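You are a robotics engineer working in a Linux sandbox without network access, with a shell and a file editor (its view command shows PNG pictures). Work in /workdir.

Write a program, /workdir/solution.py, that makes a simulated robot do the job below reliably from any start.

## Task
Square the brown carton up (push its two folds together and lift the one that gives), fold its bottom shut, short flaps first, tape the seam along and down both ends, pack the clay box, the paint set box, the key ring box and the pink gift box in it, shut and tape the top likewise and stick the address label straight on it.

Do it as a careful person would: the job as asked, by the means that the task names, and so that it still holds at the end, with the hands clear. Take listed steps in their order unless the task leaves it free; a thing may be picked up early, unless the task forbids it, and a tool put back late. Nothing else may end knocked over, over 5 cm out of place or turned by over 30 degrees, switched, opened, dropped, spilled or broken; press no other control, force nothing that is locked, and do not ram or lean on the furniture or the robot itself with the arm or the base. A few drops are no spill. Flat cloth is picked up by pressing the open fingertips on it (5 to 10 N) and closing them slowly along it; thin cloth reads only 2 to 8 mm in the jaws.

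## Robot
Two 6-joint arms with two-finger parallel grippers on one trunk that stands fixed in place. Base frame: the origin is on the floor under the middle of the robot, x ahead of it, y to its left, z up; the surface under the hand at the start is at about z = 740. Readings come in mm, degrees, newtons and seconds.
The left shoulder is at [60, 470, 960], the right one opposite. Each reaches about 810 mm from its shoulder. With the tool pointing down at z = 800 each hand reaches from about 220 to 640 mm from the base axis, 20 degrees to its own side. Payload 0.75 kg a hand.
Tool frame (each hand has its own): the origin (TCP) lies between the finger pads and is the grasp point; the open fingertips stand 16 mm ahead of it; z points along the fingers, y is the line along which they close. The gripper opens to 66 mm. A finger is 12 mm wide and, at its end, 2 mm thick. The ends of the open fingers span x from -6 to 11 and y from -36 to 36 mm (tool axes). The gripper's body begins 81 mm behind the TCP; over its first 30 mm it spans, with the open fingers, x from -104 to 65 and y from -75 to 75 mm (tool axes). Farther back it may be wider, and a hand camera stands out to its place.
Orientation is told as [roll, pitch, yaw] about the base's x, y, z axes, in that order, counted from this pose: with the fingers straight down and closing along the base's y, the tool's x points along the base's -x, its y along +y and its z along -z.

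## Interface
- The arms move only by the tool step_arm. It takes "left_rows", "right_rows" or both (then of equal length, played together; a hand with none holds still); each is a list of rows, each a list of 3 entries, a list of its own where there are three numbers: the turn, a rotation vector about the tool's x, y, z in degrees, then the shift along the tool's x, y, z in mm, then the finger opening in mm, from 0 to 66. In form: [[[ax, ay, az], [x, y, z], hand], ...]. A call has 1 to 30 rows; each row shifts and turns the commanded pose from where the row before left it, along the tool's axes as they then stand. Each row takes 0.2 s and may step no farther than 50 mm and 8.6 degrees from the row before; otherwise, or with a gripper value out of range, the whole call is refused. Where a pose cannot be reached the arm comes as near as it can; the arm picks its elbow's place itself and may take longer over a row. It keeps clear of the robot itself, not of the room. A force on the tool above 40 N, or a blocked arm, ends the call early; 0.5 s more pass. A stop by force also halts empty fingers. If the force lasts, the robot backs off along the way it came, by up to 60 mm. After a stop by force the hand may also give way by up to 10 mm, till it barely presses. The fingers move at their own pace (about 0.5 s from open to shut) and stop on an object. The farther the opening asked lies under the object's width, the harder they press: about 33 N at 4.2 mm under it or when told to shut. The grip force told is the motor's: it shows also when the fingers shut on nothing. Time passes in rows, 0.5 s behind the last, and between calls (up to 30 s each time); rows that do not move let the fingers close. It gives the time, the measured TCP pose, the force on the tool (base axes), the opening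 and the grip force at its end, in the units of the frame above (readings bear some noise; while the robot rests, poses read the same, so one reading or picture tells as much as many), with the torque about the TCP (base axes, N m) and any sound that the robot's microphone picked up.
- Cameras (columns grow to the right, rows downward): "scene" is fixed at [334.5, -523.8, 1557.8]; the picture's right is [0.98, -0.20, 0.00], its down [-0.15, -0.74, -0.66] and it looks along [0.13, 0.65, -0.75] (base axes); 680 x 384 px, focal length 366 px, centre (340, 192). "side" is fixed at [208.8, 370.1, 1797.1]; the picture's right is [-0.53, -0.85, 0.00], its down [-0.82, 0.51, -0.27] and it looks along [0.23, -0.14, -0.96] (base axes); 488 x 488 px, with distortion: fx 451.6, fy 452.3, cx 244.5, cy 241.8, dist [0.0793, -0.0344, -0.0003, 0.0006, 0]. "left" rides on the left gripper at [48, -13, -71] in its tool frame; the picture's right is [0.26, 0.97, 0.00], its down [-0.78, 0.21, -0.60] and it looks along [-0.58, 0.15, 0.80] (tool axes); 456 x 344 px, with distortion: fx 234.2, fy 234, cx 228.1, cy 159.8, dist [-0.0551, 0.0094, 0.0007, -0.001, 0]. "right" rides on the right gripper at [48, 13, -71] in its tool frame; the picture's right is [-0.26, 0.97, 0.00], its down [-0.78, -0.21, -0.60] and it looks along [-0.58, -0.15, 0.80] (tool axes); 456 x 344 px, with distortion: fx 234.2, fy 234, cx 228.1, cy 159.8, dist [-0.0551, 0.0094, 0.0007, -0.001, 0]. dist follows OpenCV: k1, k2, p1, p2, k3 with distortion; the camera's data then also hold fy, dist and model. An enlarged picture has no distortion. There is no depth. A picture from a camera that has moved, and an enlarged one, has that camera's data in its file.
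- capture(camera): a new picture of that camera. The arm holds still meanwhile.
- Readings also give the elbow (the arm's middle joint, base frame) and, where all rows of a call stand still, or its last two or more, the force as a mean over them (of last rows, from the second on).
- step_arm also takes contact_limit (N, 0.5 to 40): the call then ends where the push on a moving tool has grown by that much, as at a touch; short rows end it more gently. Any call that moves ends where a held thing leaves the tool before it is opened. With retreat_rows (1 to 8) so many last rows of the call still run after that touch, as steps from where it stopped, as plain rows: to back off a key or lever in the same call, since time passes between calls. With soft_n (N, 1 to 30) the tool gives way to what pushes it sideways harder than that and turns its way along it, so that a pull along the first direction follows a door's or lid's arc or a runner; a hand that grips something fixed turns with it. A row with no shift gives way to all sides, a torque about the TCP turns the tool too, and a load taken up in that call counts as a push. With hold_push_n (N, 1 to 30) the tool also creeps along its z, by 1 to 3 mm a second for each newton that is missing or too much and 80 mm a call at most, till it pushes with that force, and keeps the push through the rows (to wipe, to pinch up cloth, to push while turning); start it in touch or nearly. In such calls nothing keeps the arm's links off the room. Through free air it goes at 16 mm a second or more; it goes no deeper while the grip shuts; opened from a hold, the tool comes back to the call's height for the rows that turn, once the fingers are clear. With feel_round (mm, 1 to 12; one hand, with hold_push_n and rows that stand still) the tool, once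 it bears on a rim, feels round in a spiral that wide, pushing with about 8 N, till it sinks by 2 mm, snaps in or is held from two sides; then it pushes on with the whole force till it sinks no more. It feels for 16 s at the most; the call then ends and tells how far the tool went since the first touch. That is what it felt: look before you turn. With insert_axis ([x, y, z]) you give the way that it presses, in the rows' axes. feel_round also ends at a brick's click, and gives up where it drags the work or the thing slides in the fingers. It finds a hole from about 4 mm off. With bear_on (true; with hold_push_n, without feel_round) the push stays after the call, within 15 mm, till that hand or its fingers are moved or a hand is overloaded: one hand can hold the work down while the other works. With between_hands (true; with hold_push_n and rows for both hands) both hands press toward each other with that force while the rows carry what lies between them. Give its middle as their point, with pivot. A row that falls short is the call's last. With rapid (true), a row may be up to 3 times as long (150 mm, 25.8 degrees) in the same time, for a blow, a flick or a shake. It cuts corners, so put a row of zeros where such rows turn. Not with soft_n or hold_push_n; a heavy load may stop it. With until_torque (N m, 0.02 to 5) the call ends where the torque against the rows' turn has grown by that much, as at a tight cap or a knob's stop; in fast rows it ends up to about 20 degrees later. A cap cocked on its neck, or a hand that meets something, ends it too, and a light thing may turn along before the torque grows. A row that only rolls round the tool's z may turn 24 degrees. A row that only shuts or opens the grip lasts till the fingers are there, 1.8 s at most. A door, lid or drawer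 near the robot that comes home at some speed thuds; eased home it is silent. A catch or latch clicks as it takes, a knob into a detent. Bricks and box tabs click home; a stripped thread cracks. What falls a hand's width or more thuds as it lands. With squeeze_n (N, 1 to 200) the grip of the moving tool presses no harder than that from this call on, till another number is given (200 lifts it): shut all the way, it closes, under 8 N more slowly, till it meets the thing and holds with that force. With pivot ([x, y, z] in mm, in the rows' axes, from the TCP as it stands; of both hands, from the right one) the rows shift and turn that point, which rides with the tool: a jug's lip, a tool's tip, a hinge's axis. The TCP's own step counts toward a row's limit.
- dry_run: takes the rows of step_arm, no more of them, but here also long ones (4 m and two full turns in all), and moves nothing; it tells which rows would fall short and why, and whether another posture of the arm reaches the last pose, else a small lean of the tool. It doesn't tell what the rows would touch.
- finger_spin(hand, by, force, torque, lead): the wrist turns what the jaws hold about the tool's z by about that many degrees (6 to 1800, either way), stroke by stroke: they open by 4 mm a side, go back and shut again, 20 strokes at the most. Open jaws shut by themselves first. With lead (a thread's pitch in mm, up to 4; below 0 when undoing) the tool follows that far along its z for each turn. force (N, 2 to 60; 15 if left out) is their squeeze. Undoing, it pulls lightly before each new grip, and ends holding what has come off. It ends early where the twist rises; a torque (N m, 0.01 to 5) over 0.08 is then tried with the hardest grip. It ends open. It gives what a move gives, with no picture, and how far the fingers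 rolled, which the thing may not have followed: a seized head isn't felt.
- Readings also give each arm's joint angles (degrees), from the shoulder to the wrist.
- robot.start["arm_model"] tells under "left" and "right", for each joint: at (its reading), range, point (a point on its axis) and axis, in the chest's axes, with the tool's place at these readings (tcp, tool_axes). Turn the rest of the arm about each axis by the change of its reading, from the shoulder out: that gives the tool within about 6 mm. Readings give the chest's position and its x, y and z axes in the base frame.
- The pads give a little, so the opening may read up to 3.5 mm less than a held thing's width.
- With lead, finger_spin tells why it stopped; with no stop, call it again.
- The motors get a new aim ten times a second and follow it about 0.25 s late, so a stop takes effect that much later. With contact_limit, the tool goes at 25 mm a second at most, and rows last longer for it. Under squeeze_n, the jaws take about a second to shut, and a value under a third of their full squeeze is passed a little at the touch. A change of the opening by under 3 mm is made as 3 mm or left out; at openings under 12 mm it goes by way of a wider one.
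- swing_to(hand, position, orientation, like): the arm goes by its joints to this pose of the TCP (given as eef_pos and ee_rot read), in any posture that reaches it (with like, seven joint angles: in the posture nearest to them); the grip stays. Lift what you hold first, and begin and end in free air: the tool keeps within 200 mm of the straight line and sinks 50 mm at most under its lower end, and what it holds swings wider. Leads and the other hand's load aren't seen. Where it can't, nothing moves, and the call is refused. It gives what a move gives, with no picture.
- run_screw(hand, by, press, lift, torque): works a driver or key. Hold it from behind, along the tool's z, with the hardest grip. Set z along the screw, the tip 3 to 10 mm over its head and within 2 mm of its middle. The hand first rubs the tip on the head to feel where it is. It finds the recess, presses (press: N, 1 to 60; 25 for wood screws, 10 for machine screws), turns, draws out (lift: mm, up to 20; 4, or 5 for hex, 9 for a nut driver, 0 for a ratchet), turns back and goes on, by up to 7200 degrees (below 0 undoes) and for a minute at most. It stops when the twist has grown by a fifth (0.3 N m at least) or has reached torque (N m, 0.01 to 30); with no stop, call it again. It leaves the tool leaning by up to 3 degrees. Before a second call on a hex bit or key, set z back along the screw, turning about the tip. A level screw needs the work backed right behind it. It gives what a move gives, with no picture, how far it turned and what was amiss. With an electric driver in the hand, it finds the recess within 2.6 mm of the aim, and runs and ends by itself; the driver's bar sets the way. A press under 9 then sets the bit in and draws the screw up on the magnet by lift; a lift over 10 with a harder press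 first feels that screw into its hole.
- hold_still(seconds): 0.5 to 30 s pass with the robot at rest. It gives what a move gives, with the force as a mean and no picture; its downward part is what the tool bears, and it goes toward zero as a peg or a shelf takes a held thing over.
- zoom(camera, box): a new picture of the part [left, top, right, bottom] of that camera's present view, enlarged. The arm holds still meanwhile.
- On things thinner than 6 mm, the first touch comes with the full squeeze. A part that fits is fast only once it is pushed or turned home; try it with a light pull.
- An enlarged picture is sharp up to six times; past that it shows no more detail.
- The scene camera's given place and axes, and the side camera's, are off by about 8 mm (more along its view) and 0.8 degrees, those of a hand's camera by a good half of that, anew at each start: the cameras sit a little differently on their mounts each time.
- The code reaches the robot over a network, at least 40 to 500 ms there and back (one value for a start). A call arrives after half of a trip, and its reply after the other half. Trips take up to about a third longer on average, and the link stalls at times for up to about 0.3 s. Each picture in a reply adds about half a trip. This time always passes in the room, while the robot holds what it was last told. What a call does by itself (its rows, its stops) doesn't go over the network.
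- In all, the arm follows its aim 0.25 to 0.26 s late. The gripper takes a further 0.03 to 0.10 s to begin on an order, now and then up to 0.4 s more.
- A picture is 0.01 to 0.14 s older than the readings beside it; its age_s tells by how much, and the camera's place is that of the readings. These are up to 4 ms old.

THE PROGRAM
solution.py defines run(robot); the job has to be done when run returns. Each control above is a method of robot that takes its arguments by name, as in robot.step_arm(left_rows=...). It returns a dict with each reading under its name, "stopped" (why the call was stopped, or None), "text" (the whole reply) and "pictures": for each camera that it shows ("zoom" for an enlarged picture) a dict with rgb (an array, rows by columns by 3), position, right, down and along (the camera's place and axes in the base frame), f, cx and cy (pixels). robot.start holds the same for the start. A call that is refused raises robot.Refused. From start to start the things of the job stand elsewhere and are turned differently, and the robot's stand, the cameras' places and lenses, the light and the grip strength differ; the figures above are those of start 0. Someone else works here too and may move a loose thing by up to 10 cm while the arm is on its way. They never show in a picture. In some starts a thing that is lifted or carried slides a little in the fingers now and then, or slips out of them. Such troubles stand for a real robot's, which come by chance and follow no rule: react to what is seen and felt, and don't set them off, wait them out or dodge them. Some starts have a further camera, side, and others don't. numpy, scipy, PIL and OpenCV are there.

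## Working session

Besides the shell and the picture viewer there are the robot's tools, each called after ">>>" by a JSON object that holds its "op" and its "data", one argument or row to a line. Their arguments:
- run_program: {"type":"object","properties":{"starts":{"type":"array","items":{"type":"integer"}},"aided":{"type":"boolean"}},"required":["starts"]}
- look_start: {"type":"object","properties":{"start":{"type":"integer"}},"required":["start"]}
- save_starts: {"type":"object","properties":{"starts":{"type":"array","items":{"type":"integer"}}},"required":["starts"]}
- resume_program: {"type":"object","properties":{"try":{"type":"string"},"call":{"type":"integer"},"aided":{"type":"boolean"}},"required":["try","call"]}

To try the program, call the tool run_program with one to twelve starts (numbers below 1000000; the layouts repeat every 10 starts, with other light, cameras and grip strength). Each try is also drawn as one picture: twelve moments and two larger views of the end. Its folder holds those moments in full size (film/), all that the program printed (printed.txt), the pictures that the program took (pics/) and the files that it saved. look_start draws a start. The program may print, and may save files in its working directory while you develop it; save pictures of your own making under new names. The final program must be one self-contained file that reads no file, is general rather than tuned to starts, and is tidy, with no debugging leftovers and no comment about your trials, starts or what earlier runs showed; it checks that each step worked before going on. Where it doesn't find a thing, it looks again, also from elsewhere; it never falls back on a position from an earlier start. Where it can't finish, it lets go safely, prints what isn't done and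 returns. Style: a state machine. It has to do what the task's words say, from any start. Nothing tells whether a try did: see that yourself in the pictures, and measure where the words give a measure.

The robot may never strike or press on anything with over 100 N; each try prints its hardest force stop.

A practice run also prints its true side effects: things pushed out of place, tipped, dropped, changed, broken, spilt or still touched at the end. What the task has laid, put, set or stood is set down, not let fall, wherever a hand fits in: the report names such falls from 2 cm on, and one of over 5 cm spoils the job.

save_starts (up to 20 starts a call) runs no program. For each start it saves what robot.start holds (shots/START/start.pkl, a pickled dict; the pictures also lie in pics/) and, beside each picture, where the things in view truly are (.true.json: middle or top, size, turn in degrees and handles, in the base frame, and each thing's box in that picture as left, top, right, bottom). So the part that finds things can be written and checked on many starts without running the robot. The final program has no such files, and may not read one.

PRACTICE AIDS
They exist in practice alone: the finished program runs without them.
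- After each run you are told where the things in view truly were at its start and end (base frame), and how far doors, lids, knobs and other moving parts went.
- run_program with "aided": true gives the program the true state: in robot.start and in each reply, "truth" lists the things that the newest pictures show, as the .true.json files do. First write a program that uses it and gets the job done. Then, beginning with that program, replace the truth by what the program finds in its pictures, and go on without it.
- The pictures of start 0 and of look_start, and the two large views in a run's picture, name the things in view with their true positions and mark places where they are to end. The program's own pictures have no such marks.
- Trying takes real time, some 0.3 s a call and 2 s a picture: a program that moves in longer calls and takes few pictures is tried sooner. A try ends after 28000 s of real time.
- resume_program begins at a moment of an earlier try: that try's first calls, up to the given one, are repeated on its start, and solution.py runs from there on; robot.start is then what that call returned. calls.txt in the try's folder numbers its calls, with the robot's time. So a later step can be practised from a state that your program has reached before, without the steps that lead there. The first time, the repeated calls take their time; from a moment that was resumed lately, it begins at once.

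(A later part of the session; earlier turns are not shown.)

>>> {"op": "run_program", "data": {
  "starts": [91,118,90,92,93,94,95,96,97,99],
  "aided": true
}}

```text
start 91: the program ran to its end; ended at 1284 s after 675 calls; force stops 0; side effects: none; picture: runs/123_start91/film.png
truly, at the start (base frame, mm): brown carton middle [430.0, 100.0, 742.0], turned -90.0 degrees; clay box middle [463.0, 557.0, 765.0], turned -4.0 degrees; brown carton inside top [385.0, 100.0, 818.0], turned -90.0 degrees; paint set box middle [453.0, 478.0, 763.0], turned -11.0 degrees; key ring box middle [443.0, 399.0, 761.0], turned -1.0 degrees; pink gift box middle [433.0, 319.0, 767.0], turned -14.0 degrees; address label middle [469.0, -250.0, 815.0], turned -90.0 degrees; brown carton back bottom flap middle [341.0, -50.0, 751.0], turned to 0.0 degrees (shut 90.0, open 0.0); brown carton front bottom flap middle [341.0, 100.0, 742.0], turned to 0.0 degrees (shut 90.0, open 0.0); brown carton left bottom flap middle [345.0, 135.0, 748.0], turned to 0.0 degrees (shut 90.0, open 0.0); brown carton back wall middle [430.0, -50.0, 751.0], turned to 178.0 degrees (shut 90.0, open 0.0); brown carton left wall middle [430.0, 135.0, 748.0], turned to 2.0 degrees (shut 90.0, open 0.0); brown carton back top flap middle [519.0, -50.0, 751.0], turned to 0.0 degrees (shut 90.0, open 0.0); brown carton front top flap middle [519.0, 100.0, 742.0], turned to 0.0 degrees (shut 90.0, open 0.0); brown carton left top flap middle [515.0, 135.0, 748.0], turned to 0.0 degrees (shut 90.0, open 0.0); order ware board middle [443.0, 439.0, 744.0], turned -7.0 degrees
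truly, at the end (base frame, mm): brown carton middle [373.0, -93.0, 792.0], turned 140.0 degrees; address label middle [469.0, -250.0, 815.0], turned -90.0 degrees; label feeder middle [495.0, -250.0, 777.0], turned -90.0 degrees; brown carton right top flap middle [364.0, 16.0, 832.0], turned to 101.2 degrees (shut 90.0, open 0.0); brown carton left top flap middle [476.0, -82.0, 832.0], turned to 101.4 degrees (shut 90.0, open 0.0); brown carton left wall middle [505.0, -105.0, 792.0], turned to 87.5 degrees (shut 90.0, open 0.0); brown carton right wall middle [334.0, 39.0, 792.0], turned to 87.5 degrees (shut 90.0, open 0.0); brown carton front top flap middle [397.0, -64.0, 843.0], turned to 90.5 degrees (shut 90.0, open 0.0); brown carton back top flap middle [442.0, -1.0, 843.0], turned to 90.6 degrees (shut 90.0, open 0.0); red tape gun middle [452.0, -407.0, 769.0], turned -1.0 degrees; brown carton back wall middle [467.0, 28.0, 792.0], turned to 92.5 degrees (shut 90.0, open 0.0)
truly, parts that move: brown carton back bottom flap turns from 90 (shut) to 0 (open) degrees: 0 at the start, -2.3 to 90.8 on the way, 90 at the end; brown carton front bottom flap turns from 90 (shut) to 0 (open) degrees: 0 at the start, -1.5 to 90.7 on the way, 90 at the end; brown carton left bottom flap turns from 90 (shut) to 0 (open) degrees: 0 at the start, -0.6 to 172 on the way, 89.7 at the end; brown carton back wall turns from 90 (shut) to 0 (open) degrees: 178 at the start, 72 to 178 on the way, 92.5 at the end; brown carton left wall turns from 90 (shut) to 0 (open) degrees: 2 at the start, 2 to 108 on the way, 87.5 at the end; brown carton back top flap turns from 90 (shut) to 0 (open) degrees: 0 at the start, -109.3 to 90.6 on the way, 90.6 at the end; brown carton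 front top flap turns from 90 (shut) to 0 (open) degrees: 0 at the start, -119.5 to 90.6 on the way, 90.5 at the end; brown carton left top flap turns from 90 (shut) to 0 (open) degrees: 0 at the start, 0 to 172 on the way, 101.4 at the end
inspect_tape: the tape has gaps
ended in fetch_label

start 118: the program ran to its end; ended at 372 s after 222 calls; force stops 0; side effects: none; picture: runs/123_start118/film.png
truly, at the start (base frame, mm): brown carton middle [380.0, 100.0, 742.0], turned -90.0 degrees; clay box middle [383.0, 292.0, 765.0], turned 176.0 degrees; brown carton inside top [335.0, 100.0, 818.0], turned -90.0 degrees; paint set box middle [392.0, 372.0, 763.0], turned 169.0 degrees; key ring box middle [402.0, 451.0, 761.0], turned 179.0 degrees; pink gift box middle [412.0, 531.0, 767.0], turned 166.0 degrees; address label middle [419.0, -250.0, 815.0], turned -90.0 degrees; brown carton back wall middle [380.0, -50.0, 751.0], turned to 178.0 degrees (shut 90.0, open 0.0); brown carton back bottom flap middle [291.0, -50.0, 751.0], turned to 0.0 degrees (shut 90.0, open 0.0); brown carton front bottom flap middle [291.0, 100.0, 742.0], turned to 0.0 degrees (shut 90.0, open 0.0); order ware board middle [402.0, 411.0, 744.0], turned 173.0 degrees; brown carton left wall middle [380.0, 135.0, 748.0], turned to 2.0 degrees (shut 90.0, open 0.0); brown carton back top flap middle [469.0, -50.0, 751.0], turned to 0.0 degrees (shut 90.0, open 0.0); brown carton left bottom flap middle [295.0, 135.0, 748.0], turned to 0.0 degrees (shut 90.0, open 0.0); brown carton front top flap middle [469.0, 100.0, 742.0], turned to 0.0 degrees (shut 90.0, open 0.0); brown carton left top flap middle [465.0, 135.0, 748.0], turned to 0.0 degrees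 (shut 90.0, open 0.0)
truly, at the end (base frame, mm): brown carton middle [354.0, 129.0, 742.0], turned -83.0 degrees; clay box middle [383.0, 303.0, 765.0], turned 178.0 degrees; brown carton inside top [310.0, 123.0, 818.0], turned -83.0 degrees; paint set box middle [390.0, 383.0, 763.0], turned 170.0 degrees; key ring box middle [398.0, 463.0, 761.0], turned -180.0 degrees; pink gift box middle [406.0, 542.0, 767.0], turned 167.0 degrees; address label middle [419.0, -250.0, 815.0], turned -90.0 degrees; brown carton left wall middle [350.0, 164.0, 748.0], turned to 2.0 degrees (shut 90.0, open 0.0); brown carton right wall middle [377.0, -55.0, 744.0], turned to 2.0 degrees (shut 90.0, open 0.0); brown carton back wall middle [373.0, -20.0, 751.0], turned to 178.0 degrees (shut 90.0, open 0.0); brown carton left bottom flap middle [265.0, 153.0, 748.0], turned to 0.0 degrees (shut 90.0, open 0.0); brown carton right top flap middle [461.0, -44.0, 744.0], turned to 0.0 degrees (shut 90.0, open 0.0); brown carton front bottom flap middle [266.0, 118.0, 742.0], turned to 0.1 degrees (shut 90.0, open 0.0); brown carton back top flap middle [461.0, -9.0, 751.0], turned to 0.0 degrees (shut 90.0, open 0.0); brown carton left top flap middle [434.0, 174.0, 748.0], turned to -0.1 degrees (shut 90.0, open 0.0); brown carton back bottom flap middle [285.0, -31.0, 751.0], turned to 0.0 degrees (shut 90.0, open 0.0)
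truly, parts that move: brown carton back wall turns from 90 (shut) to 0 (open) degrees: 178 at the start, 178 to 178 on the way, 178 at the end; brown carton back bottom flap turns from 90 (shut) to 0 (open) degrees: 0 at the start, 0 to 0 on the way, 0 at the end; brown carton front bottom flap turns from 90 (shut) to 0 (open) degrees: 0 at the start, 0 to 0.1 on the way, 0.1 at the end; brown carton left wall turns from 90 (shut) to 0 (open) degrees: 2 at the start, 2 to 2 on the way, 2 at the end; brown carton back top flap turns from 90 (shut) to 0 (open) degrees: 0 at the start, 0 to 0 on the way, 0 at the end; brown carton left bottom flap turns from 90 (shut) to 0 (open) degrees: 0 at the start, 0 to 0 on the way, 0 at the end; brown carton front top flap turns from 90 (shut) to 0 (open) degrees: 0 at the start, 0 to 0.4 on the way, 0.1 at the end; brown carton left top flap turns from 90 (shut) to 0 (open) degrees: 0 at the start, -0.1 to 0 on the way, -0.1 at the end
Not done: square the carton up; shut and tape its bottom; pack the boxes; shut and tape its top; stick the label on
ended in slide

start 90: the program ran to its end; ended at 1441 s after 701 calls; force stops 0; side effects: none; picture: runs/123_start90/film.png
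truly, at the start (base frame, mm): brown carton middle [430.0, 100.0, 742.0], turned -90.0 degrees; clay box middle [523.0, 544.0, 765.0], turned 8.0 degrees; brown carton inside top [385.0, 100.0, 818.0], turned -90.0 degrees; paint set box middle [530.0, 464.0, 763.0], turned 1.0 degrees; key ring box middle [538.0, 384.0, 761.0], turned 11.0 degrees; pink gift box middle [546.0, 305.0, 767.0], turned -2.0 degrees; address label middle [469.0, -250.0, 815.0], turned -90.0 degrees; brown carton back bottom flap middle [341.0, -50.0, 751.0], turned to 0.0 degrees (shut 90.0, open 0.0); brown carton front bottom flap middle [341.0, 100.0, 742.0], turned to 0.0 degrees (shut 90.0, open 0.0); brown carton left bottom flap middle [345.0, 135.0, 748.0], turned to 0.0 degrees (shut 90.0, open 0.0); brown carton back wall middle [430.0, -50.0, 751.0], turned to 178.0 degrees (shut 90.0, open 0.0); brown carton left wall middle [430.0, 135.0, 748.0], turned to 2.0 degrees (shut 90.0, open 0.0); brown carton back top flap middle [519.0, -50.0, 751.0], turned to 0.0 degrees (shut 90.0, open 0.0); brown carton front top flap middle [519.0, 100.0, 742.0], turned to 0.0 degrees (shut 90.0, open 0.0); brown carton left top flap middle [515.0, 135.0, 748.0], turned to 0.0 degrees (shut 90.0, open 0.0); order ware board middle [529.0, 424.0, 744.0], turned 5.0 degrees
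truly, at the end (base frame, mm): brown carton middle [375.0, -92.0, 792.0], turned 140.0 degrees; address label middle [469.0, -250.0, 815.0], turned -90.0 degrees; label feeder middle [495.0, -250.0, 777.0], turned -90.0 degrees; brown carton right top flap middle [365.0, 18.0, 828.0], turned to 106.5 degrees (shut 90.0, open 0.0); brown carton left top flap middle [478.0, -81.0, 832.0], turned to 101.4 degrees (shut 90.0, open 0.0); brown carton left wall middle [507.0, -104.0, 792.0], turned to 87.5 degrees (shut 90.0, open 0.0); brown carton right wall middle [337.0, 41.0, 792.0], turned to 87.5 degrees (shut 90.0, open 0.0); brown carton front top flap middle [399.0, -63.0, 843.0], turned to 90.4 degrees (shut 90.0, open 0.0); brown carton back top flap middle [445.0, 0.0, 843.0], turned to 90.8 degrees (shut 90.0, open 0.0); red tape gun middle [458.0, -408.0, 769.0], turned -1.0 degrees; brown carton back wall middle [469.0, 29.0, 792.0], turned to 92.5 degrees (shut 90.0, open 0.0)
truly, parts that move: brown carton back bottom flap turns from 90 (shut) to 0 (open) degrees: 0 at the start, -2.3 to 90.7 on the way, 90 at the end; brown carton front bottom flap turns from 90 (shut) to 0 (open) degrees: 0 at the start, -2.2 to 90.6 on the way, 90 at the end; brown carton left bottom flap turns from 90 (shut) to 0 (open) degrees: 0 at the start, -0.4 to 172 on the way, 89.7 at the end; brown carton back wall turns from 90 (shut) to 0 (open) degrees: 178 at the start, 70.3 to 178 on the way, 92.5 at the end; brown carton left wall turns from 90 (shut) to 0 (open) degrees: 2 at the start, 2 to 109.7 on the way, 87.5 at the end; brown carton back top flap turns from 90 (shut) to 0 (open) degrees: 0 at the start, -112.1 to 90.8 on the way, 90.8 at the end; brown carton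 front top flap turns from 90 (shut) to 0 (open) degrees: 0 at the start, -121.1 to 90.8 on the way, 90.4 at the end; brown carton left top flap turns from 90 (shut) to 0 (open) degrees: 0 at the start, 0 to 172 on the way, 101.4 at the end
inspect_tape: the tape has gaps
ended in fetch_label

start 92: the program ran to its end; ended at 1428 s after 684 calls; force stops 0; side effects: none; picture: runs/123_start92/film.png
truly, at the start (base frame, mm): brown carton middle [448.0, 87.0, 742.0], turned -97.0 degrees; clay box middle [449.0, 291.0, 765.0], turned 175.0 degrees; brown carton inside top [404.0, 92.0, 818.0], turned -97.0 degrees; paint set box middle [460.0, 370.0, 763.0], turned 168.0 degrees; key ring box middle [471.0, 449.0, 761.0], turned 178.0 degrees; pink gift box middle [482.0, 528.0, 767.0], turned 165.0 degrees; address label middle [481.0, -255.0, 815.0], turned -96.0 degrees; brown carton back bottom flap middle [342.0, -51.0, 751.0], turned to 0.0 degrees (shut 90.0, open 0.0); brown carton back wall middle [430.0, -62.0, 751.0], turned to 178.0 degrees (shut 90.0, open 0.0); brown carton front bottom flap middle [360.0, 98.0, 742.0], turned to 0.0 degrees (shut 90.0, open 0.0); order ware board middle [471.0, 409.0, 744.0], turned 172.0 degrees; brown carton left bottom flap middle [368.0, 132.0, 748.0], turned to 0.0 degrees (shut 90.0, open 0.0); brown carton left wall middle [452.0, 122.0, 748.0], turned to 2.0 degrees (shut 90.0, open 0.0); brown carton back top flap middle [518.0, -73.0, 751.0], turned to 0.0 degrees (shut 90.0, open 0.0); brown carton front top flap middle [536.0, 76.0, 742.0], turned to 0.0 degrees (shut 90.0, open 0.0); brown carton left top flap middle [537.0, 111.0, 748.0], turned to 0.0 degrees (shut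 90.0, open 0.0)
truly, at the end (base frame, mm): brown carton middle [370.0, -95.0, 792.0], turned 140.0 degrees; address label middle [481.0, -255.0, 815.0], turned -96.0 degrees; red tape gun middle [453.0, -436.0, 769.0], turned -4.0 degrees; door lever middle [89.0, 671.0, 1021.0], turned to -0.0 degrees (shut 0.0, open 40.0); order ware board middle [471.0, 409.0, 744.0], turned 172.0 degrees; label feeder middle [507.0, -258.0, 777.0], turned -96.0 degrees; brown carton front top flap middle [395.0, -65.0, 843.0], turned to 90.6 degrees (shut 90.0, open 0.0); brown carton left top flap middle [473.0, -83.0, 831.0], turned to 101.9 degrees (shut 90.0, open 0.0)
truly, parts that move: brown carton back bottom flap turns from 90 (shut) to 0 (open) degrees: 0 at the start, -4.1 to 90.7 on the way, 90 at the end; brown carton back wall turns from 90 (shut) to 0 (open) degrees: 178 at the start, 69.6 to 178 on the way, 92.5 at the end; brown carton front bottom flap turns from 90 (shut) to 0 (open) degrees: 0 at the start, -1.5 to 90.8 on the way, 90 at the end; brown carton left bottom flap turns from 90 (shut) to 0 (open) degrees: 0 at the start, -0.4 to 172 on the way, 89.7 at the end; brown carton left wall turns from 90 (shut) to 0 (open) degrees: 2 at the start, 2 to 110.4 on the way, 87.5 at the end; brown carton back top flap turns from 90 (shut) to 0 (open) degrees: 0 at the start, -112.9 to 90.7 on the way, 90.3 at the end; brown carton front top flap turns from 90 (shut) to 0 (open) degrees: 0 at the start, -118.8 to 90.7 on the way, 90.6 at the end; brown carton left top flap turns from 90 (shut) to 0 (open) degrees: 0 at the start, 0 to 172 on the way, 101.9 at the end
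inspect_tape: the tape has gaps
shut: a long flap has not folded
shut: a long flap has not folded
shut: a long flap has not folded
shut: a long flap has not folded
shut: a long flap has not folded
Not done: shut and tape its top; stick the label on
ended in recover

start 93: the program ran to its end; ended at 1454 s after 712 calls; force stops 1, the hardest at 40 N; side effects: none; picture: runs/123_start93/film.png
truly, at the start (base frame, mm): clay box middle [466.0, 301.0, 765.0], turned -167.0 degrees; brown carton inside top [417.0, 118.0, 818.0], turned -106.0 degrees; paint set box middle [453.0, 380.0, 763.0], turned -174.0 degrees; key ring box middle [439.0, 458.0, 761.0], turned -164.0 degrees; pink gift box middle [425.0, 537.0, 767.0], turned -177.0 degrees; address label middle [423.0, -260.0, 815.0], turned -94.0 degrees; red tape gun middle [457.0, -412.0, 769.0], turned -2.0 degrees; order ware board middle [450.0, 420.0, 744.0], turned -170.0 degrees; orange t-shirt middle [694.0, -658.0, 772.0], its own corners (two of the hem, then the upper outer ends) [[690.0, -579.0, 741.0], [698.0, -651.0, 741.0], [596.0, -707.0, 741.0], [771.0, -603.0, 741.0]], the middle of its top edge [672.0, -742.0, 745.0], 21% lying open; door lever middle [89.0, 671.0, 1021.0], turned to -0.0 degrees (shut 0.0, open 40.0); brown carton left bottom flap middle [387.0, 162.0, 748.0], turned to 0.0 degrees (shut 90.0, open 0.0); label feeder middle [449.0, -262.0, 777.0], turned -94.0 degrees; brown carton front bottom flap middle [374.0, 129.0, 742.0], turned to 0.0 degrees (shut 90.0, open 0.0); brown carton left wall middle [469.0, 139.0, 748.0], turned to 2.0 degrees (shut 90.0, open 0.0)
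truly, at the end (base frame, mm): brown carton middle [376.0, -105.0, 792.0], turned 140.0 degrees; address label middle [423.0, -260.0, 815.0], turned -94.0 degrees; brown carton left top flap middle [479.0, -94.0, 832.0], turned to 101.0 degrees (shut 90.0, open 0.0); label feeder middle [449.0, -262.0, 777.0], turned -94.0 degrees; brown carton right top flap middle [368.0, 5.0, 830.0], turned to 103.3 degrees (shut 90.0, open 0.0); brown carton left wall middle [509.0, -117.0, 792.0], turned to 87.6 degrees (shut 90.0, open 0.0); brown carton right wall middle [338.0, 28.0, 792.0], turned to 87.6 degrees (shut 90.0, open 0.0); brown carton front top flap middle [401.0, -76.0, 843.0], turned to 90.4 degrees (shut 90.0, open 0.0); brown carton back top flap middle [446.0, -13.0, 843.0], turned to 90.7 degrees (shut 90.0, open 0.0); red tape gun middle [455.0, -414.0, 769.0], turned -2.0 degrees; brown carton back wall middle [471.0, 16.0, 792.0], turned to 92.4 degrees (shut 90.0, open 0.0)
truly, parts that move: door lever turns from 0 (shut) to 40 (open) degrees: -0 at the start, -0 to -0 on the way, -0 at the end; brown carton left bottom flap turns from 90 (shut) to 0 (open) degrees: 0 at the start, -0.5 to 172 on the way, 89.7 at the end; brown carton front bottom flap turns from 90 (shut) to 0 (open) degrees: 0 at the start, -1 to 90.7 on the way, 90 at the end; brown carton left wall turns from 90 (shut) to 0 (open) degrees: 2 at the start, 2 to 109 on the way, 87.6 at the end; brown carton back bottom flap turns from 90 (shut) to 0 (open) degrees: 0 at the start, -2.1 to 90.7 on the way, 90 at the end; brown carton left top flap turns from 90 (shut) to 0 (open) degrees: 0 at the start, 0 to 172 on the way, 101 at the end; brown carton front top flap turns from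 90 (shut) to 0 (open) degrees: 0 at the start, -119 to 90.7 on the way, 90.4 at the end; brown carton right bottom flap turns from 90 (shut) to 0 (open) degrees: -0 at the start, -0 to 172 on the way, 89.7 at the end
square: stopped in row 6 (left hand): the force on the tool passed its limit at 40 N (the readings are from after the stop); the commanded pose is now the measured one
inspect_tape: the tape has gaps
ended in fetch_label

start 94: the program ran to its end; ended at 1311 s after 703 calls; force stops 0; side effects: none; picture: runs/123_start94/film.png
truly, at the start (base frame, mm): brown carton middle [430.0, 100.0, 742.0], turned -90.0 degrees; clay box middle [341.0, 411.0, 765.0], turned 111.0 degrees; brown carton inside top [385.0, 100.0, 818.0], turned -90.0 degrees; paint set box middle [417.0, 436.0, 763.0], turned 104.0 degrees; key ring box middle [493.0, 461.0, 761.0], turned 114.0 degrees; pink gift box middle [568.0, 487.0, 767.0], turned 101.0 degrees; address label middle [469.0, -250.0, 815.0], turned -90.0 degrees; red tape gun middle [454.0, -405.0, 769.0], turned 0.0 degrees; brown carton left bottom flap middle [345.0, 135.0, 748.0], turned to 0.0 degrees (shut 90.0, open 0.0); order ware board middle [456.0, 444.0, 744.0], turned 108.0 degrees; brown carton left wall middle [430.0, 135.0, 748.0], turned to 2.0 degrees (shut 90.0, open 0.0); brown carton front bottom flap middle [341.0, 100.0, 742.0], turned to 0.0 degrees (shut 90.0, open 0.0); orange t-shirt middle [694.0, -658.0, 772.0], its own corners (two of the hem, then the upper outer ends) [[689.0, -579.0, 741.0], [698.0, -651.0, 741.0], [596.0, -708.0, 741.0], [771.0, -604.0, 741.0]], the middle of its top edge [672.0, -742.0, 745.0], 21% lying open; brown carton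 left top flap middle [515.0, 135.0, 748.0], turned to 0.0 degrees (shut 90.0, open 0.0); label feeder middle [495.0, -250.0, 777.0], turned -90.0 degrees; brown carton front top flap middle [519.0, 100.0, 742.0], turned to 0.0 degrees (shut 90.0, open 0.0)
truly, at the end (base frame, mm): brown carton middle [371.0, -97.0, 792.0], turned 141.0 degrees; address label middle [469.0, -250.0, 815.0], turned -90.0 degrees; label feeder middle [495.0, -250.0, 777.0], turned -90.0 degrees; brown carton left top flap middle [474.0, -84.0, 832.0], turned to 101.4 degrees (shut 90.0, open 0.0); brown carton right top flap middle [360.0, 13.0, 829.0], turned to 104.8 degrees (shut 90.0, open 0.0); brown carton left wall middle [504.0, -107.0, 792.0], turned to 87.5 degrees (shut 90.0, open 0.0); brown carton right wall middle [331.0, 35.0, 792.0], turned to 87.5 degrees (shut 90.0, open 0.0); brown carton front top flap middle [395.0, -68.0, 843.0], turned to 90.4 degrees (shut 90.0, open 0.0); brown carton back top flap middle [439.0, -4.0, 843.0], turned to 90.7 degrees (shut 90.0, open 0.0); red tape gun middle [458.0, -411.0, 769.0], turned 1.0 degrees; brown carton back wall middle [463.0, 25.0, 792.0], turned to 92.5 degrees (shut 90.0, open 0.0)
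truly, parts that move: brown carton left bottom flap turns from 90 (shut) to 0 (open) degrees: 0 at the start, -0.3 to 172 on the way, 89.7 at the end; brown carton left wall turns from 90 (shut) to 0 (open) degrees: 2 at the start, 2 to 105.4 on the way, 87.5 at the end; brown carton front bottom flap turns from 90 (shut) to 0 (open) degrees: 0 at the start, 0 to 90.7 on the way, 90 at the end; brown carton left top flap turns from 90 (shut) to 0 (open) degrees: 0 at the start, 0 to 172 on the way, 101.4 at the end; brown carton front top flap turns from 90 (shut) to 0 (open) degrees: 0 at the start, -117.8 to 90.6 on the way, 90.4 at the end; door lever turns from 0 (shut) to 40 (open) degrees: -0 at the start, -0 to -0 on the way, -0 at the end; brown carton back bottom flap turns from 90 (shut) to 0 (open) degrees: 0 at the start, -4 to 90.7 on the way, 90 at the end; brown carton back wall turns from 90 (shut) to 0 (open) degrees: 178 at the start, 74.6 to 178 on the way, 92.5 at the end
square: the walls did not part
inspect_tape: the tape has gaps
ended in fetch_label

start 95: the program ran to its end; ended at 1347 s after 693 calls; force stops 0; side effects: none; picture: runs/123_start95/film.png
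truly, at the start (base frame, mm): brown carton middle [480.0, 100.0, 742.0], turned -90.0 degrees; clay box middle [462.0, 573.0, 765.0], turned 0.0 degrees; brown carton inside top [435.0, 100.0, 818.0], turned -90.0 degrees; paint set box middle [458.0, 494.0, 763.0], turned -7.0 degrees; key ring box middle [454.0, 414.0, 761.0], turned 3.0 degrees; pink gift box middle [451.0, 334.0, 767.0], turned -10.0 degrees; address label middle [519.0, -250.0, 815.0], turned -90.0 degrees; brown carton back bottom flap middle [391.0, -50.0, 751.0], turned to 0.0 degrees (shut 90.0, open 0.0); brown carton front bottom flap middle [391.0, 100.0, 742.0], turned to 0.0 degrees (shut 90.0, open 0.0); brown carton back wall middle [480.0, -50.0, 751.0], turned to 178.0 degrees (shut 90.0, open 0.0); brown carton left bottom flap middle [395.0, 135.0, 748.0], turned to 0.0 degrees (shut 90.0, open 0.0); order ware board middle [451.0, 454.0, 744.0], turned -3.0 degrees; brown carton left wall middle [480.0, 135.0, 748.0], turned to 2.0 degrees (shut 90.0, open 0.0); brown carton back top flap middle [569.0, -50.0, 751.0], turned to 0.0 degrees (shut 90.0, open 0.0); brown carton front top flap middle [569.0, 100.0, 742.0], turned to 0.0 degrees (shut 90.0, open 0.0); brown carton left top flap middle [565.0, 135.0, 748.0], turned to 0.0 degrees (shut 90.0, open 0.0)
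truly, at the end (base frame, mm): brown carton middle [367.0, -60.0, 792.0], turned 141.0 degrees; address label middle [519.0, -250.0, 815.0], turned -90.0 degrees; label feeder middle [545.0, -250.0, 777.0], turned -90.0 degrees; brown carton right top flap middle [355.0, 49.0, 831.0], turned to 101.7 degrees (shut 90.0, open 0.0); brown carton left top flap middle [469.0, -46.0, 832.0], turned to 100.0 degrees (shut 90.0, open 0.0); brown carton left wall middle [500.0, -69.0, 792.0], turned to 87.5 degrees (shut 90.0, open 0.0); brown carton right wall middle [326.0, 72.0, 792.0], turned to 87.5 degrees (shut 90.0, open 0.0); brown carton front top flap middle [391.0, -31.0, 843.0], turned to 90.4 degrees (shut 90.0, open 0.0); brown carton back top flap middle [434.0, 33.0, 843.0], turned to 90.6 degrees (shut 90.0, open 0.0); red tape gun middle [504.0, -409.0, 769.0], turned -2.0 degrees; brown carton back wall middle [458.0, 63.0, 792.0], turned to 92.5 degrees (shut 90.0, open 0.0)
truly, parts that move: brown carton back bottom flap turns from 90 (shut) to 0 (open) degrees: 0 at the start, -3.3 to 90.8 on the way, 90 at the end; brown carton front bottom flap turns from 90 (shut) to 0 (open) degrees: 0 at the start, 0 to 90.7 on the way, 90 at the end; brown carton back wall turns from 90 (shut) to 0 (open) degrees: 178 at the start, 70.4 to 178 on the way, 92.5 at the end; brown carton left bottom flap turns from 90 (shut) to 0 (open) degrees: 0 at the start, -0.3 to 172 on the way, 89.7 at the end; brown carton left wall turns from 90 (shut) to 0 (open) degrees: 2 at the start, 2 to 109.6 on the way, 87.5 at the end; brown carton back top flap turns from 90 (shut) to 0 (open) degrees: 0 at the start, -113.5 to 90.7 on the way, 90.6 at the end; brown carton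 front top flap turns from 90 (shut) to 0 (open) degrees: 0 at the start, -119.9 to 90.6 on the way, 90.4 at the end; brown carton left top flap turns from 90 (shut) to 0 (open) degrees: 0 at the start, 0 to 172 on the way, 100 at the end
inspect_tape: the tape has gaps
ended in fetch_label

start 96: the program ran to its end; ended at 1278 s after 697 calls; force stops 0; side effects: none; picture: runs/123_start96/film.png
truly, at the start (base frame, mm): brown carton middle [430.0, 100.0, 742.0], turned -90.0 degrees; clay box middle [434.0, 284.0, 765.0], turned 179.0 degrees; brown carton inside top [385.0, 100.0, 818.0], turned -90.0 degrees; paint set box middle [439.0, 364.0, 763.0], turned 172.0 degrees; key ring box middle [445.0, 444.0, 761.0], turned -178.0 degrees; pink gift box middle [451.0, 524.0, 767.0], turned 169.0 degrees; address label middle [469.0, -250.0, 815.0], turned -90.0 degrees; brown carton back bottom flap middle [341.0, -50.0, 751.0], turned to 0.0 degrees (shut 90.0, open 0.0); brown carton front bottom flap middle [341.0, 100.0, 742.0], turned to 0.0 degrees (shut 90.0, open 0.0); brown carton left bottom flap middle [345.0, 135.0, 748.0], turned to 0.0 degrees (shut 90.0, open 0.0); brown carton back wall middle [430.0, -50.0, 751.0], turned to 178.0 degrees (shut 90.0, open 0.0); brown carton left wall middle [430.0, 135.0, 748.0], turned to 2.0 degrees (shut 90.0, open 0.0); order ware board middle [447.0, 404.0, 744.0], turned 176.0 degrees; brown carton back top flap middle [519.0, -50.0, 751.0], turned to 0.0 degrees (shut 90.0, open 0.0); brown carton front top flap middle [519.0, 100.0, 742.0], turned to 0.0 degrees (shut 90.0, open 0.0); brown carton left top flap middle [515.0, 135.0, 748.0], turned to 0.0 degrees (shut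 90.0, open 0.0)
truly, at the end (base frame, mm): brown carton middle [373.0, -93.0, 792.0], turned 140.0 degrees; address label middle [469.0, -250.0, 815.0], turned -90.0 degrees; door lever middle [89.0, 671.0, 1021.0], turned to -0.0 degrees (shut 0.0, open 40.0); red tape gun middle [465.0, -406.0, 769.0], turned -3.0 degrees; order ware board middle [448.0, 405.0, 744.0], turned 176.0 degrees; label feeder middle [495.0, -250.0, 777.0], turned -90.0 degrees; brown carton front top flap middle [398.0, -64.0, 843.0], turned to 90.5 degrees (shut 90.0, open 0.0)
truly, parts that move: brown carton back bottom flap turns from 90 (shut) to 0 (open) degrees: 0 at the start, -2.4 to 90.7 on the way, 90 at the end; brown carton front bottom flap turns from 90 (shut) to 0 (open) degrees: 0 at the start, 0 to 90.7 on the way, 90 at the end; brown carton left bottom flap turns from 90 (shut) to 0 (open) degrees: 0 at the start, -0.2 to 172 on the way, 89.7 at the end; brown carton back wall turns from 90 (shut) to 0 (open) degrees: 178 at the start, 72.2 to 178 on the way, 92.5 at the end; brown carton left wall turns from 90 (shut) to 0 (open) degrees: 2 at the start, 2 to 107.8 on the way, 87.5 at the end; brown carton back top flap turns from 90 (shut) to 0 (open) degrees: 0 at the start, -113.6 to 90.6 on the way, 90.3 at the end; brown carton front top flap turns from 90 (shut) to 0 (open) degrees: 0 at the start, -119.3 to 90.6 on the way, 90.5 at the end; brown carton left top flap turns from 90 (shut) to 0 (open) degrees: 0 at the start, 0 to 172 on the way, 99.5 at the end
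inspect_tape: the tape has gaps
shut: a long flap has not folded
shut: a long flap has not folded
shut: a long flap has not folded
shut: a long flap has not folded
shut: a long flap has not folded
Not done: shut and tape its top; stick the label on
ended in recover

start 97: the program ran to its end; ended at 1478 s after 684 calls; force stops 0; side effects: none; picture: runs/123_start97/film.png
truly, at the start (base frame, mm): brown carton middle [449.0, 88.0, 742.0], turned -80.0 degrees; clay box middle [425.0, 521.0, 765.0], turned 32.0 degrees; brown carton inside top [405.0, 80.0, 818.0], turned -80.0 degrees; paint set box middle [463.0, 451.0, 763.0], turned 25.0 degrees; key ring box middle [501.0, 380.0, 761.0], turned 35.0 degrees; pink gift box middle [540.0, 310.0, 767.0], turned 22.0 degrees; address label middle [440.0, -252.0, 815.0], turned -91.0 degrees; brown carton front bottom flap middle [362.0, 72.0, 742.0], turned to 0.0 degrees (shut 90.0, open 0.0); brown carton left bottom flap middle [359.0, 107.0, 748.0], turned to 0.0 degrees (shut 90.0, open 0.0); brown carton back bottom flap middle [388.0, -75.0, 751.0], turned to 0.0 degrees (shut 90.0, open 0.0); brown carton left wall middle [443.0, 122.0, 748.0], turned to 2.0 degrees (shut 90.0, open 0.0); brown carton back wall middle [475.0, -60.0, 751.0], turned to 178.0 degrees (shut 90.0, open 0.0); order ware board middle [478.0, 413.0, 744.0], turned 29.0 degrees; brown carton left top flap middle [527.0, 137.0, 748.0], turned to 0.0 degrees (shut 90.0, open 0.0); brown carton front top flap middle [537.0, 103.0, 742.0], turned to 0.0 degrees (shut 90.0, open 0.0); brown carton back top flap middle [563.0, -44.0, 751.0], turned to 0.0 degrees (shut 90.0, open 0.0)
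truly, at the end (base frame, mm): brown carton middle [376.0, -99.0, 792.0], turned 140.0 degrees; address label middle [440.0, -252.0, 815.0], turned -91.0 degrees; label feeder middle [466.0, -253.0, 777.0], turned -91.0 degrees; brown carton right top flap middle [365.0, 10.0, 830.0], turned to 103.7 degrees (shut 90.0, open 0.0); brown carton left top flap middle [479.0, -87.0, 831.0], turned to 101.8 degrees (shut 90.0, open 0.0); brown carton left wall middle [509.0, -110.0, 792.0], turned to 87.6 degrees (shut 90.0, open 0.0); brown carton right wall middle [336.0, 33.0, 792.0], turned to 87.6 degrees (shut 90.0, open 0.0); brown carton front top flap middle [400.0, -70.0, 843.0], turned to 90.4 degrees (shut 90.0, open 0.0); brown carton back top flap middle [445.0, -7.0, 843.0], turned to 90.7 degrees (shut 90.0, open 0.0); red tape gun middle [478.0, -419.0, 769.0], turned -5.0 degrees; brown carton back wall middle [469.0, 23.0, 792.0], turned to 92.4 degrees (shut 90.0, open 0.0)
truly, parts that move: brown carton front bottom flap turns from 90 (shut) to 0 (open) degrees: 0 at the start, 0 to 90.7 on the way, 90 at the end; brown carton left bottom flap turns from 90 (shut) to 0 (open) degrees: 0 at the start, -0.4 to 172 on the way, 89.7 at the end; brown carton back bottom flap turns from 90 (shut) to 0 (open) degrees: 0 at the start, -3.1 to 90.7 on the way, 90 at the end; brown carton left wall turns from 90 (shut) to 0 (open) degrees: 2 at the start, 2 to 109.2 on the way, 87.6 at the end; brown carton back wall turns from 90 (shut) to 0 (open) degrees: 178 at the start, 70.8 to 178 on the way, 92.4 at the end; brown carton left top flap turns from 90 (shut) to 0 (open) degrees: 0 at the start, 0 to 172 on the way, 101.8 at the end; brown carton front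 top flap turns from 90 (shut) to 0 (open) degrees: 0 at the start, -119.8 to 90.7 on the way, 90.4 at the end; brown carton back top flap turns from 90 (shut) to 0 (open) degrees: 0 at the start, -111.9 to 90.7 on the way, 90.7 at the end
inspect_tape: the tape has gaps
ended in fetch_label

start 99: the program ran to its end; ended at 1375 s after 719 calls; force stops 0; side effects: none; picture: runs/123_start99/film.png
truly, at the start (base frame, mm): brown carton middle [430.0, 100.0, 742.0], turned -90.0 degrees; clay box middle [344.0, 476.0, 765.0], turned 67.0 degrees; brown carton inside top [385.0, 100.0, 818.0], turned -90.0 degrees; paint set box middle [415.0, 441.0, 763.0], turned 60.0 degrees; key ring box middle [487.0, 406.0, 761.0], turned 70.0 degrees; pink gift box middle [559.0, 370.0, 767.0], turned 57.0 degrees; address label middle [469.0, -250.0, 815.0], turned -90.0 degrees; brown carton back bottom flap middle [341.0, -50.0, 751.0], turned to 0.0 degrees (shut 90.0, open 0.0); brown carton front bottom flap middle [341.0, 100.0, 742.0], turned to 0.0 degrees (shut 90.0, open 0.0); brown carton left bottom flap middle [345.0, 135.0, 748.0], turned to 0.0 degrees (shut 90.0, open 0.0); order ware board middle [449.0, 419.0, 744.0], turned 64.0 degrees; brown carton back wall middle [430.0, -50.0, 751.0], turned to 178.0 degrees (shut 90.0, open 0.0); brown carton left wall middle [430.0, 135.0, 748.0], turned to 2.0 degrees (shut 90.0, open 0.0); brown carton back top flap middle [519.0, -50.0, 751.0], turned to 0.0 degrees (shut 90.0, open 0.0); brown carton front top flap middle [519.0, 100.0, 742.0], turned to 0.0 degrees (shut 90.0, open 0.0); brown carton left top flap middle [515.0, 135.0, 748.0], turned to 0.0 degrees (shut 90.0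, open 0.0)
truly, at the end (base frame, mm): brown carton middle [372.0, -97.0, 792.0], turned 140.0 degrees; address label middle [469.0, -250.0, 815.0], turned -90.0 degrees; red tape gun middle [451.0, -409.0, 769.0], turned -3.0 degrees; door lever middle [89.0, 671.0, 1021.0], turned to -0.0 degrees (shut 0.0, open 40.0); order ware board middle [449.0, 419.0, 744.0], turned 64.0 degrees; label feeder middle [495.0, -250.0, 777.0], turned -90.0 degrees; brown carton front top flap middle [396.0, -68.0, 843.0], turned to 90.6 degrees (shut 90.0, open 0.0); brown carton left top flap middle [475.0, -85.0, 831.0], turned to 102.0 degrees (shut 90.0, open 0.0)
truly, parts that move: brown carton back bottom flap turns from 90 (shut) to 0 (open) degrees: 0 at the start, -4.3 to 90.7 on the way, 90 at the end; brown carton front bottom flap turns from 90 (shut) to 0 (open) degrees: 0 at the start, 0 to 90.8 on the way, 90 at the end; brown carton left bottom flap turns from 90 (shut) to 0 (open) degrees: 0 at the start, -0.1 to 172 on the way, 89.7 at the end; brown carton back wall turns from 90 (shut) to 0 (open) degrees: 178 at the start, 69.3 to 178 on the way, 92.5 at the end; brown carton left wall turns from 90 (shut) to 0 (open) degrees: 2 at the start, 2 to 110.7 on the way, 87.5 at the end; brown carton back top flap turns from 90 (shut) to 0 (open) degrees: 0 at the start, -112.5 to 90.7 on the way, 90.6 at the end; brown carton front top flap turns from 90 (shut) to 0 (open) degrees: 0 at the start, -119.8 to 90.7 on the way, 90.6 at the end; brown carton left top flap turns from 90 (shut) to 0 (open) degrees: 0 at the start, 0 to 172 on the way, 102 at the end
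fetch_gun: stopped in row 11 (right hand): the held thing left the tool; the commanded pose is now the measured one
inspect_tape: the tape has gaps
shut: a long flap has not folded
shut: a long flap has not folded
shut: a long flap has not folded
shut: a long flap has not folded
shut: a long flap has not folded
Not done: shut and tape its top; stick the label on
ended in recover
```

```bash
cd /workdir/dev; cp clean_122.py ../solution.py; cd ../runs; grep -v "^[0-9]* *fit [0-9]* .*share 0.[0-5]" 123_start118/log.txt | awk '/STATE slide/{f=1} f' | cut -c1-170 | head -48; grep -c "STATE slide" 123_start118/log.txt; grep " note " 123_start118/log.txt | head -8 | cut -c1-150
```

```text
62 STATE slide t 117.3 tries 0
68    fit 4 [385.9 103.6  90.1   2.4   0.    0.    0.    0. ] doubt [0.1 0.2 0.1 0.2] share 0.95 534
68    truth C[380.0, 100.0, 742.0] y-90.0 t0 lw=2 Bw=178
71   L1371 l e[-2.3 -0.2  0.6] o65.2 F[ 2 -1 15] q[91 51] r e[ 0.7 -0.5  3.3] o65.1 F[-4 -5 16] q[76 59]
72   L1372 l e[ 3.1 -0.3  0. ] o66.0 F[10 -7  2] q[104  44] r e[ 15.3 -12.2   2.9] o64.4 F[ -4 -16  16] q[72 61]
73   L1373 l e[-1.   0.5 -1.5] o66.0 F[-1  0 -7] q[103  53] r e[-1.7 -0.1 -2.3] o66.0 F[ 0  1 -6] q[70 67]
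73 STATE slide t 138.4 tries 0
79    fit 4 [363.  120.6  96.8   2.1   0.    0.    0.    0. ] doubt [0.2 0.2 0.1 0.1] share 0.87 512
79    truth C[357.0, 117.0, 742.0] y-83.0 t0 lw=2 fbf=0 Bw=178 ftf=0
82   L1371 l e[-0.6  0.8  0.3] o65.2 F[-2  2 17] q[99 47] r e[ 0.7 -3.   3.4] o65.2 F[ 0 -1 14] q[72 61]
83   L1372 l e[4.5 1.9 0.7] o66.0 F[10 -6  2] q[104  44] r e[ 7.8 -7.5  3. ] o65.4 F[ 4 -4  5] q[72 61]
84   L1373 l e[-0.2 -0.4 -1.6] o66.0 F[ 0  0 -7] q[103  53] r e[-1.8 -2.1 -2.5] o66.0 F[ 0  1 -7] q[71 68]
84 STATE slide t 157.4 tries 0
90    fit 4 [358.5 124.2  96.    2.1   0.    0.    0.    0. ] doubt [0.2 0.2 0.1 0.1] share 0.83 488
90    truth C[353.0, 120.0, 742.0] y-84.0 t0 lw=2 fbf=0 Bw=178 ftf=0
93   L1371 l e[ 0.9 -0.2  0.7] o65.8 F[-1  2 13] q[100  46] r e[ 0.8 -1.6  3.4] o65.3 F[-8 -8 17] q[72 60]
94   L1372 l e[3.  0.5 0.3] o66.0 F[ 7 -9  1] q[103  44] r e[ 2.  -2.2  3. ] o64.8 F[-10 -15  17] q[68 63]
95   L1373 l e[0.2 0.8 0.9] o66.0 F[ 2 -1 -6] q[101  54] r e[-0.6 -2.7 -1.5] o66.0 F[ 1  1 -6] q[67 69]
95 STATE slide t 175.9 tries 0
101    fit 4 [360.5 132.5  97.    2.1   0.    0.    0.    0. ] doubt [0.2 0.2 0.1 0.1] share 0.85 446
101    truth C[355.0, 129.0, 742.0] y-83.0 t0 lw=2 fbf=0 Bw=178 ltf=0 ftf=0
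104   L1371 l e[-0.6 -0.7  0.7] o65.4 F[-7  8 19] q[102  45] r e[-0.6 -3.3  2.5] o65.3 F[ -6 -10  18] q[69 62]
105   L1372 l e[ 2.8 -1.1  1.1] o65.6 F[ 5 -4  4] q[102  45] r e[ 0.3 -3.2  3.4] o65.2 F[-2 -3 18] q[69 62]
106   L1373 l e[-1.2  1.3 -1.1] o66.0 F[ 0  0 -7] q[102  53] r e[ 0.6 -2.4 -0.5] o66.0 F[ 0  1 -6] q[67 70]
106 STATE slide t 193.6 tries 0
112    fit 4 [360.6 132.3  97.    2.2   0.    0.    0.    0. ] doubt [0.2 0.2 0.1 0.1] share 0.84 453
112    truth C[355.0, 129.0, 742.0] y-83.0 t0 lw=2 fbf=0 Bw=178 ltf=0 ftf=0
115   L1371 l e[ 1.1 -0.3  0.7] o65.0 F[ 0  1 18] q[102  45] r e[ 0.3 -2.8  3.4] o65.4 F[ -8 -10  15] q[69 63]
116   L1372 l e[4.1 0.9 0.3] o66.0 F[10 -7  1] q[102  45] r e[ 1.1 -3.   3. ] o65.2 F[-6 -9 16] q[68 63]
117   L1373 l e[-1.3  1.1 -0.3] o66.0 F[ 0  1 -7] q[102  53] r e[ 2.1 -0.8  0.6] o66.0 F[ 7  7 -5] q[66 70]
117 STATE slide t 211.2 tries 0
123    fit 4 [360.6 132.5  97.    2.1   0.    0.    0.    0. ] doubt [0.2 0.2 0.1 0.1] share 0.84 446
123    truth C[355.0, 129.0, 742.0] y-83.0 t0 lw=2 fbf=0 Bw=178 ltf=0
126   L1371 l e[-0.4  1.2  0.7] o65.6 F[-1  3 13] q[102  45] r e[ 0.8 -3.7  3. ] o65.4 F[-10 -11  17] q[69 62]
127   L1372 l e[2.3 1.6 0.3] o66.0 F[10 -6  1] q[103  44] r e[ 1.9 -3.6  3.4] o65.2 F[-2 -3 16] q[69 62]
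128   L1373 l e[-3.4  1.3 -1.6] o66.0 F[ 0  1 -6] q[102  53] r e[ 1.1 -3.1 -2.4] o66.0 F[ 1  1 -6] q[67 69]
128 STATE slide t 228.9 tries 0
134    fit 4 [360.4 132.5  97.1   2.    0.    0.    0.    0. ] doubt [0.2 0.2 0.1 0.1] share 0.82 446
134    truth C[355.0, 129.0, 742.0] y-83.0 t0 lw=2 Bw=178 fbf=0 ltf=0 ftf=0
137   L1371 l e[-1.   2.4  0.3] o64.7 F[-2  3 19] q[102  45] r e[ 0.2 -1.8  3. ] o65.6 F[ -8 -10  16] q[68 63]
138   L1372 l e[1.5 2.3 0.7] o65.3 F[ 7 -1  6] q[103  45] r e[ 0.6 -2.3  3. ] o65.4 F[ 2  1 17] q[68 62]
139   L1373 l e[-2.3  0.5 -2.1] o66.0 F[-1  1 -7] q[102  53] r e[ 2.  -2.1 -1.4] o66.0 F[ 1  0 -6] q[66 70]
139 STATE slide t 246.2 tries 0
145    fit 4 [360.4 132.1  97.    2.1   0.    0.    0.    0. ] doubt [0.2 0.2 0.1 0.1] share 0.87 457
145    truth C[355.0, 128.0, 742.0] y-83.0 t0 lw=2 fbf=0 Bw=178 ltf=0 ftf=0
148   L1371 l e[-2.8  0.6  0.7] o65.7 F[ 0  0 13] q[102  45] r e[-0.7 -4.1  3. ] o65.4 F[ -7 -10  15] q[69 62]
149   L1372 l e[-0.5  1.   0.3] o66.0 F[11 -8  0] q[103  44] r e[ 0.3 -3.8  3.9] o65.2 F[-5 -6 16] q[69 63]
150   L1373 l e[-3.5  1.8 -1.1] o66.0 F[-1  1 -6] q[102  53] r e[ 0.9 -4.1 -1.5] o66.0 F[ 1  1 -6] q[67 70]
14
53    note clay box [385.1 297.2  -3.7 749. ] [383.0, 292.0, 765.0] 176.0
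53    note paint set box [394.5 375.7 168.8 749.3] [392.0, 372.0, 763.0] 169.0
53    note key ring box [403.4 453.6   0.3 750.1] [402.0, 451.0, 761.0] 179.0
53    note pink gift box [413.4 534.1 168.  748.3] [412.0, 531.0, 767.0] 166.0
53    note board [404.8 414.8  83.3 733.8] [402.0, 411.0, 744.0] 173.0
61    note address label [ 426.4 -247.7    0.4  813.7] [419.0, -250.0, 815.0] -90.0
61    note tape gun [ 363.3 -417.7    0.1  767.6] [404.0, -405.0, 769.0] 0.0
```

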